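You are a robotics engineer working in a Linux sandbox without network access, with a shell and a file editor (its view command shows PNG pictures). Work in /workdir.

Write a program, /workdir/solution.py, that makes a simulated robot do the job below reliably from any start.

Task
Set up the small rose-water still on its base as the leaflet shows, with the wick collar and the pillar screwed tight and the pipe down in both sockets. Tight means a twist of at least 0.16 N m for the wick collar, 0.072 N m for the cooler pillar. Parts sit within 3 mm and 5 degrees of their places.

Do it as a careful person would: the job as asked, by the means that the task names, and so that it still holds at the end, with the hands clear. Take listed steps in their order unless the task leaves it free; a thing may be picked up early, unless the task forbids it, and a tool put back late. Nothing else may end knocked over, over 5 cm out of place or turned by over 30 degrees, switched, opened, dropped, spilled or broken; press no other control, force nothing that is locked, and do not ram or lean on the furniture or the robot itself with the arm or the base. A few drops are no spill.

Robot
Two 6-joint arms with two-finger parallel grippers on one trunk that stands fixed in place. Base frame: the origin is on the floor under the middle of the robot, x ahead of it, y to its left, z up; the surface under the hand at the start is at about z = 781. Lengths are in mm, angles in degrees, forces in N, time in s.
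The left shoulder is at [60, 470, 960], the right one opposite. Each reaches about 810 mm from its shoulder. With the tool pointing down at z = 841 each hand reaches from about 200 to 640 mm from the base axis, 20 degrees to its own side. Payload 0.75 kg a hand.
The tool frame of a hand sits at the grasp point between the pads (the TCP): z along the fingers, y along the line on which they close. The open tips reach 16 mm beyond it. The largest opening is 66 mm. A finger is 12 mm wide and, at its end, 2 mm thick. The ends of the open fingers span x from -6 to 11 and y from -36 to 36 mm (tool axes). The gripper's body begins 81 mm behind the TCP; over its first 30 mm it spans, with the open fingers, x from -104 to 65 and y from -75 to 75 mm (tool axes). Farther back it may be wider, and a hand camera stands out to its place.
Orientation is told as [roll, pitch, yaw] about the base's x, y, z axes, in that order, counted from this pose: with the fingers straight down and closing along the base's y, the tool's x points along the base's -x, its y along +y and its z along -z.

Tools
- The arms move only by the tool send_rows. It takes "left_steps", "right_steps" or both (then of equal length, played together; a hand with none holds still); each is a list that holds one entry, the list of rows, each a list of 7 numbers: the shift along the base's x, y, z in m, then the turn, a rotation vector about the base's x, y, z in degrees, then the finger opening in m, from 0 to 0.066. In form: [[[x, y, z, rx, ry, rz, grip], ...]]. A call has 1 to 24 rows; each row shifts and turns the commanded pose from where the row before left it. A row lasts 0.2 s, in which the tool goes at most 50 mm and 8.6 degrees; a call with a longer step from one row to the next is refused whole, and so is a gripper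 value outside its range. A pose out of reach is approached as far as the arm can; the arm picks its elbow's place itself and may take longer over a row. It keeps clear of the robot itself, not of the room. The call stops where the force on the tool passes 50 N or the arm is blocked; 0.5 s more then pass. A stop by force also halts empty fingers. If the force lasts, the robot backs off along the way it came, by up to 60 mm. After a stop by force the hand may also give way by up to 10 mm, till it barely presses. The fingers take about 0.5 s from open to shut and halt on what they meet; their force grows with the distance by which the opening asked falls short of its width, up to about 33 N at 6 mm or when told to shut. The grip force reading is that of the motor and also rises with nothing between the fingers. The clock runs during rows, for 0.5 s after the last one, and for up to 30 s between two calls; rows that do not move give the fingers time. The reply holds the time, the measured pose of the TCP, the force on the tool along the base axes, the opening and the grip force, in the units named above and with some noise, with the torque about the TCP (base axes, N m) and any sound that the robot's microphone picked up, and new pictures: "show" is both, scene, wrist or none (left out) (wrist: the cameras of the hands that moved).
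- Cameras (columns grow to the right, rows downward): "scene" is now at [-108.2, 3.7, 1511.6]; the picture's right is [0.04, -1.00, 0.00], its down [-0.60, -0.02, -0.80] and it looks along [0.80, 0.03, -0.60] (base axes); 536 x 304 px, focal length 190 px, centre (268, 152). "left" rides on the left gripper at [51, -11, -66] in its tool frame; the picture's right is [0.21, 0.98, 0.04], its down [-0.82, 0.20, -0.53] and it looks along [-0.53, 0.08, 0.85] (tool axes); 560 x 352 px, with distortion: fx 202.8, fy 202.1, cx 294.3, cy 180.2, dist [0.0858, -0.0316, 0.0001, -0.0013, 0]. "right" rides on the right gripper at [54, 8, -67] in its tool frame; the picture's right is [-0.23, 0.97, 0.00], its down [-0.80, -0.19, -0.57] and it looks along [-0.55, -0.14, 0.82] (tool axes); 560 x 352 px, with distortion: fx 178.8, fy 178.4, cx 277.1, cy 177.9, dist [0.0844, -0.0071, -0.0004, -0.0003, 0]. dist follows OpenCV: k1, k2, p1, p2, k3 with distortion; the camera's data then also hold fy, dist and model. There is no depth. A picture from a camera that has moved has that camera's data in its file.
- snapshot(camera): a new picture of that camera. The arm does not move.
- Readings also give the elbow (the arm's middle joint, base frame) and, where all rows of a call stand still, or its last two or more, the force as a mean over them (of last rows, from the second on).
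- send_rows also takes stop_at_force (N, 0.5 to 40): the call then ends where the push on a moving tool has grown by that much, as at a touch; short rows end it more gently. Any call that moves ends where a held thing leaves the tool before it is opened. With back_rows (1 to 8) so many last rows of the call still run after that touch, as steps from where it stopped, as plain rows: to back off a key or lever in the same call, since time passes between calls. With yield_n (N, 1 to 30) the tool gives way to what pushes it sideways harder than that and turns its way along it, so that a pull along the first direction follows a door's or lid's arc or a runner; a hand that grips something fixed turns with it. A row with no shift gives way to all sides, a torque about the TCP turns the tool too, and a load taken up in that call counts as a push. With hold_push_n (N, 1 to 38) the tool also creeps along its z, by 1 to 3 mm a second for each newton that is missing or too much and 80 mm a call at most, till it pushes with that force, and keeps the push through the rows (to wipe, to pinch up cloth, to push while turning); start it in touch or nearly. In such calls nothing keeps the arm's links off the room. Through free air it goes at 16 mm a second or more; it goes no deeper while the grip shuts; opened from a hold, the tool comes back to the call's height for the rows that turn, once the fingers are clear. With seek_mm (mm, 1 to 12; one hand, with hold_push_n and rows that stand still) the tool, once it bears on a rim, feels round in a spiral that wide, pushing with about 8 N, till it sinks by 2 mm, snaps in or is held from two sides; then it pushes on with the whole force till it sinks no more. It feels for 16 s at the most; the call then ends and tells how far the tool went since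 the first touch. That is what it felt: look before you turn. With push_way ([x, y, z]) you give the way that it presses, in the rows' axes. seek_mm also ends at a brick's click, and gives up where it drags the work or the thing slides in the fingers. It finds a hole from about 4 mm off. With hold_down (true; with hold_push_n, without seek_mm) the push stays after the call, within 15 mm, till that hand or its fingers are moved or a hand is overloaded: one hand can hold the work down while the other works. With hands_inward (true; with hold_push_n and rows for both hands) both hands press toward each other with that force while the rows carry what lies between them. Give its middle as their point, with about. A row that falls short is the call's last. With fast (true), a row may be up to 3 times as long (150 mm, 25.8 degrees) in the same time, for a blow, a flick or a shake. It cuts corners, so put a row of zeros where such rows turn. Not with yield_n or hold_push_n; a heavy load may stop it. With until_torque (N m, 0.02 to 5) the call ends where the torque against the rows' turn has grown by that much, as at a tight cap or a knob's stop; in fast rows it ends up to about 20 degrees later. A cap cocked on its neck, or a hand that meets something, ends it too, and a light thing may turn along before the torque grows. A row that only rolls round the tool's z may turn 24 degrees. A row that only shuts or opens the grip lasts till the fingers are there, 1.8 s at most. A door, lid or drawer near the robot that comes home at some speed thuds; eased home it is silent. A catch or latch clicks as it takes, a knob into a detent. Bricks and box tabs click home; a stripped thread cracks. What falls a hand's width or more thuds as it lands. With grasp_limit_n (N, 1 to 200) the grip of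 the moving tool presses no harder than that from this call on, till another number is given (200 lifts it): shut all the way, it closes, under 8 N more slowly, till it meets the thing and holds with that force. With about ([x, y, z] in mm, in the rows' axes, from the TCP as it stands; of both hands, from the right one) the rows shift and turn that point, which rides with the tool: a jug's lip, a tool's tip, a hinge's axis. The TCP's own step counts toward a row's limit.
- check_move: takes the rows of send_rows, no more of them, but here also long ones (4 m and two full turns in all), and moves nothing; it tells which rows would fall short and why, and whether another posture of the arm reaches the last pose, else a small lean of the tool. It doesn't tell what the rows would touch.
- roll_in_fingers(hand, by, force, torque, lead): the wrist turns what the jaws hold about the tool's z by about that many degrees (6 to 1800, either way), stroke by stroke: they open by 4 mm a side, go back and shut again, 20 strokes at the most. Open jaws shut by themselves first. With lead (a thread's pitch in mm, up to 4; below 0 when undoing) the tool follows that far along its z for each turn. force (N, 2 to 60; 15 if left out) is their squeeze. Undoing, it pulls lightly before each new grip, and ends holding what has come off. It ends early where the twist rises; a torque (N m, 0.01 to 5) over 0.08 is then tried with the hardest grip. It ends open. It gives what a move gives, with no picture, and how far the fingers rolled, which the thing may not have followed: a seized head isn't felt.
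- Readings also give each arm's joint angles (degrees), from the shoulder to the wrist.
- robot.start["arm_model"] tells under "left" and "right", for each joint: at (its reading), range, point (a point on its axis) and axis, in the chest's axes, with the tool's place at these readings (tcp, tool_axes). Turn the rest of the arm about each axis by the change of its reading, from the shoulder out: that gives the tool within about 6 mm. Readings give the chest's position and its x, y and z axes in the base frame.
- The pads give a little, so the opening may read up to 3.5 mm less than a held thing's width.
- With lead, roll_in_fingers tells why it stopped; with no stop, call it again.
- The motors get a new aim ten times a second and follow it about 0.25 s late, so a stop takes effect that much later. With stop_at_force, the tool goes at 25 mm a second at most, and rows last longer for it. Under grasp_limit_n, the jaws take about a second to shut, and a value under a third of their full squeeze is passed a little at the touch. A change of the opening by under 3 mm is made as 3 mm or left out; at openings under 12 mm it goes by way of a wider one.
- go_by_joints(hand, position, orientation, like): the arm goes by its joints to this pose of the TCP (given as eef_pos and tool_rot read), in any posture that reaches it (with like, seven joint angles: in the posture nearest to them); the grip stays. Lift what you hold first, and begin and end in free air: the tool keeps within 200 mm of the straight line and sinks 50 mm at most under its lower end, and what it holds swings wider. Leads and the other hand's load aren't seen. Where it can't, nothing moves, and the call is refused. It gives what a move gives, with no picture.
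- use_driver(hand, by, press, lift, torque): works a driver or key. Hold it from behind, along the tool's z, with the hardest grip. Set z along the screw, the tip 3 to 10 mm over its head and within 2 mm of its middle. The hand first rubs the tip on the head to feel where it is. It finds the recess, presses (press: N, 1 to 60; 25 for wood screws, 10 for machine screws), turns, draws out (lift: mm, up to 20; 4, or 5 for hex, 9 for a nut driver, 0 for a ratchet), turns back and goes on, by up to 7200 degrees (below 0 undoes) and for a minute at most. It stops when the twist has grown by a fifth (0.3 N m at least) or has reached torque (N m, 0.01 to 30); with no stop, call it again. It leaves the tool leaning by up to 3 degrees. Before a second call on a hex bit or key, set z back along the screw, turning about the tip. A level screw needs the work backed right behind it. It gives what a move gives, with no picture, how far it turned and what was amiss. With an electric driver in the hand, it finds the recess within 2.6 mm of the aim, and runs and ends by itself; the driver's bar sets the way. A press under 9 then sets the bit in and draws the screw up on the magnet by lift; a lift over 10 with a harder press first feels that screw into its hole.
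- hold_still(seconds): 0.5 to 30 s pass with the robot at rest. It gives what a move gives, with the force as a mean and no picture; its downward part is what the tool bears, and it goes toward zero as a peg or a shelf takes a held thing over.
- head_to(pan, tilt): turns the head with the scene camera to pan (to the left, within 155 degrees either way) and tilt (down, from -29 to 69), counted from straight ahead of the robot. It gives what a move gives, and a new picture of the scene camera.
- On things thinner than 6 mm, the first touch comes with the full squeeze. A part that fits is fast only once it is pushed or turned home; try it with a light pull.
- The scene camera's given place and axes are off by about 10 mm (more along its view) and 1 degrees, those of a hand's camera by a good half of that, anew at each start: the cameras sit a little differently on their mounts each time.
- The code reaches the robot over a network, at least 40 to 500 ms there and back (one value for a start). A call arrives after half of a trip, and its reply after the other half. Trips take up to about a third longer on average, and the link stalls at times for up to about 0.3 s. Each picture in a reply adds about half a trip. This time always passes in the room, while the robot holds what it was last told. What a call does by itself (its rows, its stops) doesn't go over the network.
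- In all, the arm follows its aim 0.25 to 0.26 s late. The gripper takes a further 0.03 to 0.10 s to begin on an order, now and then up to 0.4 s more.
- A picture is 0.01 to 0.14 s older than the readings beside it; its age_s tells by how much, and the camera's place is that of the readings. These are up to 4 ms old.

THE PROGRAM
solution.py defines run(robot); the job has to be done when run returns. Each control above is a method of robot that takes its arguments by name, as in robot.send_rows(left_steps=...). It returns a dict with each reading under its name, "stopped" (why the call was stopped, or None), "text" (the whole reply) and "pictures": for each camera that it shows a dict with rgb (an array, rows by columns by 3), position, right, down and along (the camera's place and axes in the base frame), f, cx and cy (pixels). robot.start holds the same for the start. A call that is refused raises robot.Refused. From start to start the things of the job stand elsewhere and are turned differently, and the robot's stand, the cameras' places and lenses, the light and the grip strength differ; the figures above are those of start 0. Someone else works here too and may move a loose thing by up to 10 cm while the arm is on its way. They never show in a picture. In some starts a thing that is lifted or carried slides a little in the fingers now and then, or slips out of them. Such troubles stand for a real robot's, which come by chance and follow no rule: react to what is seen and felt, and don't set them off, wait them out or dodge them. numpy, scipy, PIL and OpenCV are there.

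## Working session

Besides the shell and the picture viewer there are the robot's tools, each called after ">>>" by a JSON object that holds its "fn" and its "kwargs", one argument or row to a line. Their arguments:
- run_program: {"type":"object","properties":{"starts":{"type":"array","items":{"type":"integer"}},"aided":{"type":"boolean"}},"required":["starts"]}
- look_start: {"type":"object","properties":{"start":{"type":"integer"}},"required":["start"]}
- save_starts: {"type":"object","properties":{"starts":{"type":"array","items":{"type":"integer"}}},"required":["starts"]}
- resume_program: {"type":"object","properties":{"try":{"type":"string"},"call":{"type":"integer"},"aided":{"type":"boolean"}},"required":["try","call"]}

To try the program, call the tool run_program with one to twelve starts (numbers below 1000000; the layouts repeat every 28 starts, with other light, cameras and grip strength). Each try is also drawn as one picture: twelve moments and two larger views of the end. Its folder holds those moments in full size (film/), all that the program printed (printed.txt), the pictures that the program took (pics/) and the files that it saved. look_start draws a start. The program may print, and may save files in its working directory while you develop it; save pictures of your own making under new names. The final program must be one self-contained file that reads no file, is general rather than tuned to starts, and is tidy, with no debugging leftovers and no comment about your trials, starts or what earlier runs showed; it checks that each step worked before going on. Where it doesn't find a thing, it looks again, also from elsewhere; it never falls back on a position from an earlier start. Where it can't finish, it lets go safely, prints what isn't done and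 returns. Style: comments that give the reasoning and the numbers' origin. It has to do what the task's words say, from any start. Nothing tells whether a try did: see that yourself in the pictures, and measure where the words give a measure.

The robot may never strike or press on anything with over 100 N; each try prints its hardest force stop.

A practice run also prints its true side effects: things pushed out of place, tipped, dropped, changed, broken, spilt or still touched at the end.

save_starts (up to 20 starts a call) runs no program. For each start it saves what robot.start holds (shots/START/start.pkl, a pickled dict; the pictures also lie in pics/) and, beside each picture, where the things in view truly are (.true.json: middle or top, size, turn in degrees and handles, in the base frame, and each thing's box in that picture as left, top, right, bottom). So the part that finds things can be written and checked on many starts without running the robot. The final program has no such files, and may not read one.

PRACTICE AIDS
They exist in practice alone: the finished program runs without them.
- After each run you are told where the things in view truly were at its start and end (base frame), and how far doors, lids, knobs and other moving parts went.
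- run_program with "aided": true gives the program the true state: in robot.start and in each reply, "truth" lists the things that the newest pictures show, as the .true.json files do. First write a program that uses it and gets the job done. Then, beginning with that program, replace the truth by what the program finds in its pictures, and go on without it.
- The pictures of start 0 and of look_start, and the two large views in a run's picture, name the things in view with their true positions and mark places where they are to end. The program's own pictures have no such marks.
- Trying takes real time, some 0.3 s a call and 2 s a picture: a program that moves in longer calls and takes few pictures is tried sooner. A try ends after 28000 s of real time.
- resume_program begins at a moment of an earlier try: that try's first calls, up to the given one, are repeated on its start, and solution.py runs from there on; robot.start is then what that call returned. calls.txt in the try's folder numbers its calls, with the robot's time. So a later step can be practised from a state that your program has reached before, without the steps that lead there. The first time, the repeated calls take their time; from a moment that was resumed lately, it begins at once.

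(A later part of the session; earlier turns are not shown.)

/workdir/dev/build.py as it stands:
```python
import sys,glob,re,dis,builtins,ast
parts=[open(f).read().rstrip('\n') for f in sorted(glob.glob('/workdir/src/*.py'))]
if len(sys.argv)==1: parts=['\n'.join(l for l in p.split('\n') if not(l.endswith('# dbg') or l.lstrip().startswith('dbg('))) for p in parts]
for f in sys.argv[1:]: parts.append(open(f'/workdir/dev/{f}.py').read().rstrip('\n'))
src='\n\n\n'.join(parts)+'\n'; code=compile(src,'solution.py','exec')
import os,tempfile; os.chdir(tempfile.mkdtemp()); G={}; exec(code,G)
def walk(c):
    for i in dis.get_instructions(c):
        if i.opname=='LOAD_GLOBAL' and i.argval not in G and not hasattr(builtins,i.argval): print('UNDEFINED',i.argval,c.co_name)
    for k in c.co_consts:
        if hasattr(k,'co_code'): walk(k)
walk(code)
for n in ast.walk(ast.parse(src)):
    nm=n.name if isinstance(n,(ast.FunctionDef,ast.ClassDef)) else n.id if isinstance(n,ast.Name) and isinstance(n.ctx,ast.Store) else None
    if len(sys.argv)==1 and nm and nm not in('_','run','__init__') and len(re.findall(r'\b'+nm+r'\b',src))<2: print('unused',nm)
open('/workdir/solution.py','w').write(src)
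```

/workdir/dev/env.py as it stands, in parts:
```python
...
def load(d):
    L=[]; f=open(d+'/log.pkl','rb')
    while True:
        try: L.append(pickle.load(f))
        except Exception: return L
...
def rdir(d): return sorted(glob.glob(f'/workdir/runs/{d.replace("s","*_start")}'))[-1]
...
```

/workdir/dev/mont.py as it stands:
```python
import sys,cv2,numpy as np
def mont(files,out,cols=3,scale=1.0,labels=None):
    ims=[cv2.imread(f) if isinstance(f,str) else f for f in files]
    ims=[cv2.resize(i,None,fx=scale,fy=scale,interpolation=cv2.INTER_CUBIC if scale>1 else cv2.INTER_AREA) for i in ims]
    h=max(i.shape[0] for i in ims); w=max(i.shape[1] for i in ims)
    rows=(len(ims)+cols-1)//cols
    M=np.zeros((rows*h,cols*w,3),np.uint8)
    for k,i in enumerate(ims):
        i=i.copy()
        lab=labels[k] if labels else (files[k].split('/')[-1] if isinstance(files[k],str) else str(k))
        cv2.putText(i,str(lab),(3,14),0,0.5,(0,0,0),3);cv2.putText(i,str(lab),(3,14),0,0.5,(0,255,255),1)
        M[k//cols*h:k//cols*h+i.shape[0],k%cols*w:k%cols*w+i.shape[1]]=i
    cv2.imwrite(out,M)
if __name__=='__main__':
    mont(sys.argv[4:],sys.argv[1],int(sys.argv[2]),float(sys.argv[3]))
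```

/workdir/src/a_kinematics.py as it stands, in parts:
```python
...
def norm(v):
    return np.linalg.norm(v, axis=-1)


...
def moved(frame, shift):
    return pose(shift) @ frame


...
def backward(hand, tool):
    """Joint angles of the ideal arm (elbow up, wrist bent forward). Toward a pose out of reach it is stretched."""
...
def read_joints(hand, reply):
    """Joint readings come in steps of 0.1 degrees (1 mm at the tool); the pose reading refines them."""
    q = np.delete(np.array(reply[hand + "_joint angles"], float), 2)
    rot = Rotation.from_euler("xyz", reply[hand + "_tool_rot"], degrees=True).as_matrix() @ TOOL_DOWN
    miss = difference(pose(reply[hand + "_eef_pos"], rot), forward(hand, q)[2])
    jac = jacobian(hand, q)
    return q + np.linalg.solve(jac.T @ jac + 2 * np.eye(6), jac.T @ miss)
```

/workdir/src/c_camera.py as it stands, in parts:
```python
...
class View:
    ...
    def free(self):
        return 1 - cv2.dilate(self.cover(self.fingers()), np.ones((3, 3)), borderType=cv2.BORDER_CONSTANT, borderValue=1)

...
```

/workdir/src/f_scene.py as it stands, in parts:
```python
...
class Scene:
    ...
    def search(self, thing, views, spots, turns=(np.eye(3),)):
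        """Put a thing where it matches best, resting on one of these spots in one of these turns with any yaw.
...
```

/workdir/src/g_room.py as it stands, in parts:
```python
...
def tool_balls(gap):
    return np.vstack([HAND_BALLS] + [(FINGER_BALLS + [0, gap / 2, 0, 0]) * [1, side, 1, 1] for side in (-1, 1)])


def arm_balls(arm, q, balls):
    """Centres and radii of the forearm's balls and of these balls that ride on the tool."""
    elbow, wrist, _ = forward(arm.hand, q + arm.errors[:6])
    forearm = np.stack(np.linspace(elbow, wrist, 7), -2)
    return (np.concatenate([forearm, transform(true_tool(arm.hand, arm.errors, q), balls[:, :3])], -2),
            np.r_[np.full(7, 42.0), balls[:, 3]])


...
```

>>> {"fn": "run_program", "kwargs": {
  "starts": [105],
  "aided": true
}}

```text
start 105: the program ran to its end; ended at 38 s after 340 calls; force stops 0; side effects: none; picture: runs/047_start105/film.png
truly, at the start (base frame, mm): still base middle [478.0, -86.0, 797.0], turned -81.0 degrees; spirit burner middle [435.0, -415.0, 820.0], turned -94.0 degrees; stove ring middle [555.0, -490.0, 837.0], turned 172.0 degrees; still pot middle [529.0, -363.0, 845.0], turned -33.0 degrees; petal basket middle [409.0, -347.0, 832.0], turned 36.0 degrees; onion head middle [449.0, -493.0, 843.0], turned -149.0 degrees; receiver bottle middle [492.0, 304.0, 841.0], turned -35.0 degrees; drip funnel middle [329.0, -385.0, 800.0], turned 158.0 degrees; cooler drum middle [435.0, 154.0, 835.0], turned 98.0 degrees; swan neck pipe middle [317.0, 198.0, 827.0], turned 98.0 degrees; wick collar middle [534.0, 246.0, 815.0], turned 8.0 degrees; cooler pillar middle [381.0, 282.0, 868.0], turned -67.0 degrees; still cooler board middle [431.0, 213.0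, 805.0], turned 98.0 degrees; still pot board middle [493.0, -422.0, 791.0], turned -179.0 degrees
truly, at the end (base frame, mm): still base middle [478.0, -86.0, 797.0], turned -81.0 degrees; spirit burner middle [435.0, -415.0, 820.0], turned -94.0 degrees; stove ring middle [555.0, -490.0, 837.0], turned 172.0 degrees; still pot middle [529.0, -363.0, 845.0], turned -33.0 degrees; petal basket middle [409.0, -347.0, 832.0], turned 36.0 degrees; onion head middle [449.0, -493.0, 843.0], turned -149.0 degrees; receiver bottle middle [492.0, 304.0, 841.0], turned -35.0 degrees; drip funnel middle [329.0, -385.0, 800.0], turned 158.0 degrees; cooler drum middle [435.0, 154.0, 835.0], turned 98.0 degrees; swan neck pipe middle [317.0, 198.0, 827.0], turned 98.0 degrees; wick collar middle [534.0, 246.0, 815.0], turned 8.0 degrees; cooler pillar middle [381.0, 282.0, 868.0], turned -67.0 degrees; still cooler board middle [431.0, 213.0, 805.0], turned 98.0 degrees; still pot board middle [493.0, -422.0, 791.0], turned -179.0 degrees
["left hand would fall short: row 21, 22 (row 21: the arm would meet the robot's body; short by 9.0 mm and 0.0 degrees; no clear posture reaches the last pose from here; it does with the tool turned by [10.0, 11.0, 0.0] degrees about the base axes)", "left hand would fall short: row 17, 18, 19, 20, 21, 22 (row 17: the arm would meet the robot's body; short by 13.0 mm and 0.0 degrees; no clear posture reaches the last pose from here)"]
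```

```bash
cd /workdir && python3 dev/build.py rec; cd dev; cat > x18.py <<'E'
from env import *
import re,collections
O=pickle.load(open('../runs/047_start105/probe.pkl','rb')); why=collections.Counter(); hit=[];free=[]
class A: errors=np.zeros(18)
for h,F,t in O:
    A.hand=h
    m=re.search(r"\(row (\d+): ([^;]*); short by ([\d.]+)",t); why[m[2] if m else 'ok']+=1
    if m and 'body' in m[2] and int(m[1])>6:
        C,R=arm_balls(A,backward(h,moved(F[int(m[1])-1],[5,0,0])),tool_balls(66)); hit.append((C,R))
    elif not m: free.append(arm_balls(A,backward(h,F[-1]),tool_balls(66)))
print(why)
for C,R in hit:
    k=(norm(C[:,:2]*[1,.5])-R).argmin(); print(k,C[k].round(),R[k],'x',(C[k,0]-R[k]).round())
P=np.array([(C-np.outer(R,[1,0,0]))[(norm(C[:,:2]*[1,.5])-R).argmin()] for C,R in free]); print(P[np.abs(P[:,1])<230].round().astype(int).tolist())
L=load(rdir('046s105')); A.hand='left'
for i in (927,977):
    C,R=arm_balls(A,read_joints('left',L[i][2]),tool_balls(40)); k=(norm(C[:,:2]*[1,.5])-R).argmin(); print(k,C[k].round(),R[k])
E
python3 x18.py
```

```text
Counter({'ok': 265, "the arm would meet the robot's body": 52, 'the arm would meet the other arm': 23})
21 [ 98.  94. 961.] 37.0 x 61.0
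21 [ 112.  387. 1045.] 37.0 x 75.0
21 [ 86. 379. 936.] 37.0 x 49.0
4 [ 126.  395. 1131.] 42.0 x 84.0
0 [ 175.  310. 1194.] 42.0 x 133.0
0 [  78.  476. 1265.] 42.0 x 36.0
25 [133. 272. 963.] 45.0 x 88.0
19 [124. 342. 954.] 21.0 x 103.0
18 [129.  15. 903.] 20.0 x 109.0
0 [  90.  495. 1263.] 42.0 x 48.0
48 [193. 220. 817.] 1.0 x 192.0
48 [ 138.  386. 1003.] 1.0 x 137.0
0 [  39.  455. 1265.] 42.0 x -3.0
0 [ 193.  353. 1209.] 42.0 x 151.0
25 [ 115.  419. 1148.] 45.0 x 70.0
21 [207. 401. 875.] 37.0 x 170.0
0 [ 217.  299. 1159.] 42.0 x 175.0
25 [200. 246. 818.] 45.0 x 155.0
1 [ -16.  471. 1217.] 42.0 x -58.0
1 [  23.  473. 1228.] 42.0 x -19.0
3 [ 132.  129. 1035.] 42.0 x 90.0
0 [  42.  441. 1264.] 42.0 x -0.0
26 [108. 404. 927.] 1.0 x 107.0
21 [194. 477. 860.] 37.0 x 157.0
1 [  69. -464. 1228.] 42.0 x 27.0
7 [ 135. -103.  877.] 20.0 x 115.0
0 [  -1. -418. 1255.] 42.0 x -43.0
0 [ 116. -461. 1261.] 42.0 x 74.0
25 [137. -40. 978.] 45.0 x 92.0
0 [  69. -465. 1266.] 42.0 x 27.0
21 [176.  18. 967.] 37.0 x 139.0
25 [  88. -242.  908.] 45.0 x 43.0
2 [  80. -456. 1195.] 42.0 x 38.0
2 [ 119. -391. 1194.] 42.0 x 77.0
25 [ 170. -351.  865.] 45.0 x 125.0
21 [ 198. -347.  883.] 37.0 x 161.0
69 [ 173. -108.  897.] 5.0 x 168.0
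19 [ 159. -203.  943.] 21.0 x 138.0
25 [ 131. -287.  901.] 45.0 x 86.0
25 [ 178. -323.  845.] 45.0 x 133.0
0 [ 167. -603. 1214.] 42.0 x 125.0
3 [ 111. -411. 1142.] 42.0 x 69.0
0 [ -22. -417. 1250.] 42.0 x -64.0
48 [ 111. -379.  929.] 1.0 x 110.0
25 [ 131. -334.  915.] 45.0 x 86.0
21 [  88. -257.  867.] 37.0 x 51.0
48 [ 183. -427.  898.] 1.0 x 182.0
25 [ 137. -298. 1094.] 45.0 x 92.0
0 [ 172. -502. 1243.] 42.0 x 130.0
0 [ 223. -336. 1182.] 42.0 x 181.0
0 [ 161. -495. 1248.] 42.0 x 119.0
0 [  90. -530. 1258.] 42.0 x 48.0
[[52, -19, 1068], [31, 200, 1042], [74, -47, 1105], [55, 160, 940], [56, 81, 1215], [29, 21, 1288], [50, 146, 1235], [31, 9, 1271], [53, 177, 1320], [41, 94, 937], [8, 219, 1302], [47, 215, 1335], [56, 132, 1010], [11, 177, 1153], [32, 200, 931], [80, -57, 933], [17, 110, 1253], [62, -16, 1086], [20, 5, 1021], [15, 107, 1251], [38, -10, 1123], [63, -70, 971], [35, 203, 1146], [33, 106, 1092], [57, 159, 975], [20, 226, 1176], [25, 66, 1035], [65, 174, 1068], [71, 7, 1176], [50, 142, 1288], [9, 164, 1028], [61, 46, 1104], [91, 178, 1047], [56, 201, 1135], [14, 70, 1376], [62, 116, 1313], [11, -16, 983], [23, 157, 1118], [102, 177, 1007], [93, 63, 1242], [41, 57, 1101], [68, 168, 957], [36, 131, 1196], [31, 206, 1153], [21, 91, 1024], [11, -25, 1097], [50, 162, 927], [46, 136, 1123], [19, 168, 1274], [45, 122, 1195], [88, 164, 1105], [49, 229, 1117], [64, 45, 1037], [93, 178, 1172], [89, -47, 1055], [60, 110, 1161], [66, 16, 1118], [55, 149, 989], [68, 83, 992], [80, 53, 981], [35, 223, 942], [33, 229, 1080], [57, 12, 1110], [24, 89, 1326], [63, 200, 1234], [17, 223, 959], [57, 24, 932], [79, -16, 1127], [15, 213, 1029], [72, 184, 1171], [66, 140, 1055], [51, 101, 1121], [44, 222, 1179], [47, 17, 1082], [45, 18, 1053], [14, 68, 1145], [42, 155, 1304], [48, -83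, 1095], [52, -131, 1113], [78, -82, 936], [47, -123, 1163], [61, -151, 1139], [36, -147, 1010], [34, -128, 1029], [64, -81, 1256], [72, -194, 1165], [83, 25, 944], [26, -5, 975], [70, -53, 1147], [77, -151, 967], [50, -118, 1176], [45, -12, 1261], [60, -225, 902], [39, -228, 1210], [92, -191, 978], [61, -119, 1274], [50, -210, 1166], [44, -170, 1056], [42, -84, 1264], [6, -194, 1183], [83, -73, 950], [50, -77, 1267], [20, -57, 962], [54, 34, 1015], [34, -217, 955], [68, -79, 919], [54, -172, 960], [31, -122, 982], [98, -170, 1097], [67, -176, 1086], [29, -135, 1018], [30, -156, 1026], [51, 0, 1068], [96, -168, 1068], [55, -134, 965], [74, -198, 1042], [42, -90, 1040], [21, -58, 996], [57, -43, 881], [40, -88, 1113], [54, -67, 952], [23, -94, 972], [65, -226, 1004], [85, -205, 1176], [48, -215, 958], [67, -174, 911], [53, -23, 1024], [58, -165, 988], [80, -110, 1139], [24, -148, 1164], [54, -157, 1190], [33, -199, 978], [57, -160, 944], [24, 110, 945], [47, -12, 1094], [49, -159, 1052], [50, -34, 940], [82, -61, 1065], [17, -141, 1200], [91, -112, 877]]
25 [ 81.  60. 928.] 45.0
25 [ 95.  60. 948.] 45.0
```

```bash
cd /workdir/dev; sed -i '/^for C,R in hit/,$d' x18.py; cat >> x18.py <<'E'
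L=load(rdir('046s105')); A.hand='left'
hit+=[arm_balls(A,read_joints('left',L[i][2]),tool_balls(66)) for i in (927,977)]
R=hit[0][1]; H=np.array([c for c,_ in hit]); Fr=np.array([c for c,_ in free])
def dist(C,X,Z,Rr,Zc):
    a=norm(np.maximum(C[...,::2]-[X,Z],0)); b=norm(np.maximum(np.stack([norm(np.abs(C[...,:2]-[60,0])-[0,470])-Rr,C[...,2]-Zc],-1),0))
    return (np.minimum(a,b)-R).min(-1)
import itertools
res=sorted(((dist(H,*p)>0).sum()*2+(dist(Fr,*p)<0).sum(),(dist(H,*p)>0).sum(),p) for p in itertools.product(range(100,200,10),range(860,940,10),range(50,150,15),range(900,1100,40)))
print(res[:5]); p=res[0][2]; print(np.sort(dist(H,*p)).round(), dist(H,*p)[-2:], np.sort(dist(Fr,*p))[:20].round())
for C in H[dist(H,*p)>5]: print(C[0].round(),C[6].round(),C[26].round(),C[21].round())
E
python3 x18.py
```

```text
Counter({'ok': 265, "the arm would meet the robot's body": 52, 'the arm would meet the other arm': 23})
[(np.int64(44), np.int64(4), (190, 860, 110, 940)), (np.int64(44), np.int64(8), (190, 860, 95, 940)), (np.int64(44), np.int64(9), (190, 860, 125, 900)), (np.int64(45), np.int64(5), (180, 860, 110, 940)), (np.int64(45), np.int64(7), (190, 860, 80, 980))]
[-45. -40. -37. -37. -35. -34. -33. -33. -30. -30. -25. -24. -23. -21. -20. -20. -20. -20. -20. -17. -15. -13. -13. -13.  -8.  -7.  -7.  -6.  -6.  -6.  -5.  -5.  -5.  -5.  -4.  -4.  -4.  -4.  -4.
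  -4.  -3.  -3.  -3.  -2.  -2.  -2.  -2.  -2.  -2.  -1.   5.   9.  25.  44.] [-20. -20.] [-37. -37. -36. -30. -27. -27. -26. -25. -23. -23. -20. -20. -20. -15. -12. -12. -11.  -9.  -8.  -6.]
[-103.  624. 1168.] [ 115.  419. 1148.] [111. 563. 985.] [ 119.  404. 1027.]
[  41. -483. 1265.] [ 210. -368. 1046.] [ 122. -555.  977.] [ 111. -428. 1081.]
[  35. -526. 1260.] [ 137. -298. 1094.] [ 169. -499. 1015.] [ 214. -340. 1011.]
```

```bash
cd /workdir && ls && wc -l src/*
```

```text
dev
old
pics
runs
shots
solution.py
src
start0
   159 src/a_kinematics.py
   195 src/b_rig.py
   217 src/c_camera.py
   149 src/d_shapes.py
   239 src/e_fit.py
   314 src/f_scene.py
   131 src/g_room.py
   345 src/h_plan.py
   414 src/i_handling.py
   281 src/j_job.py
  2444 total
```

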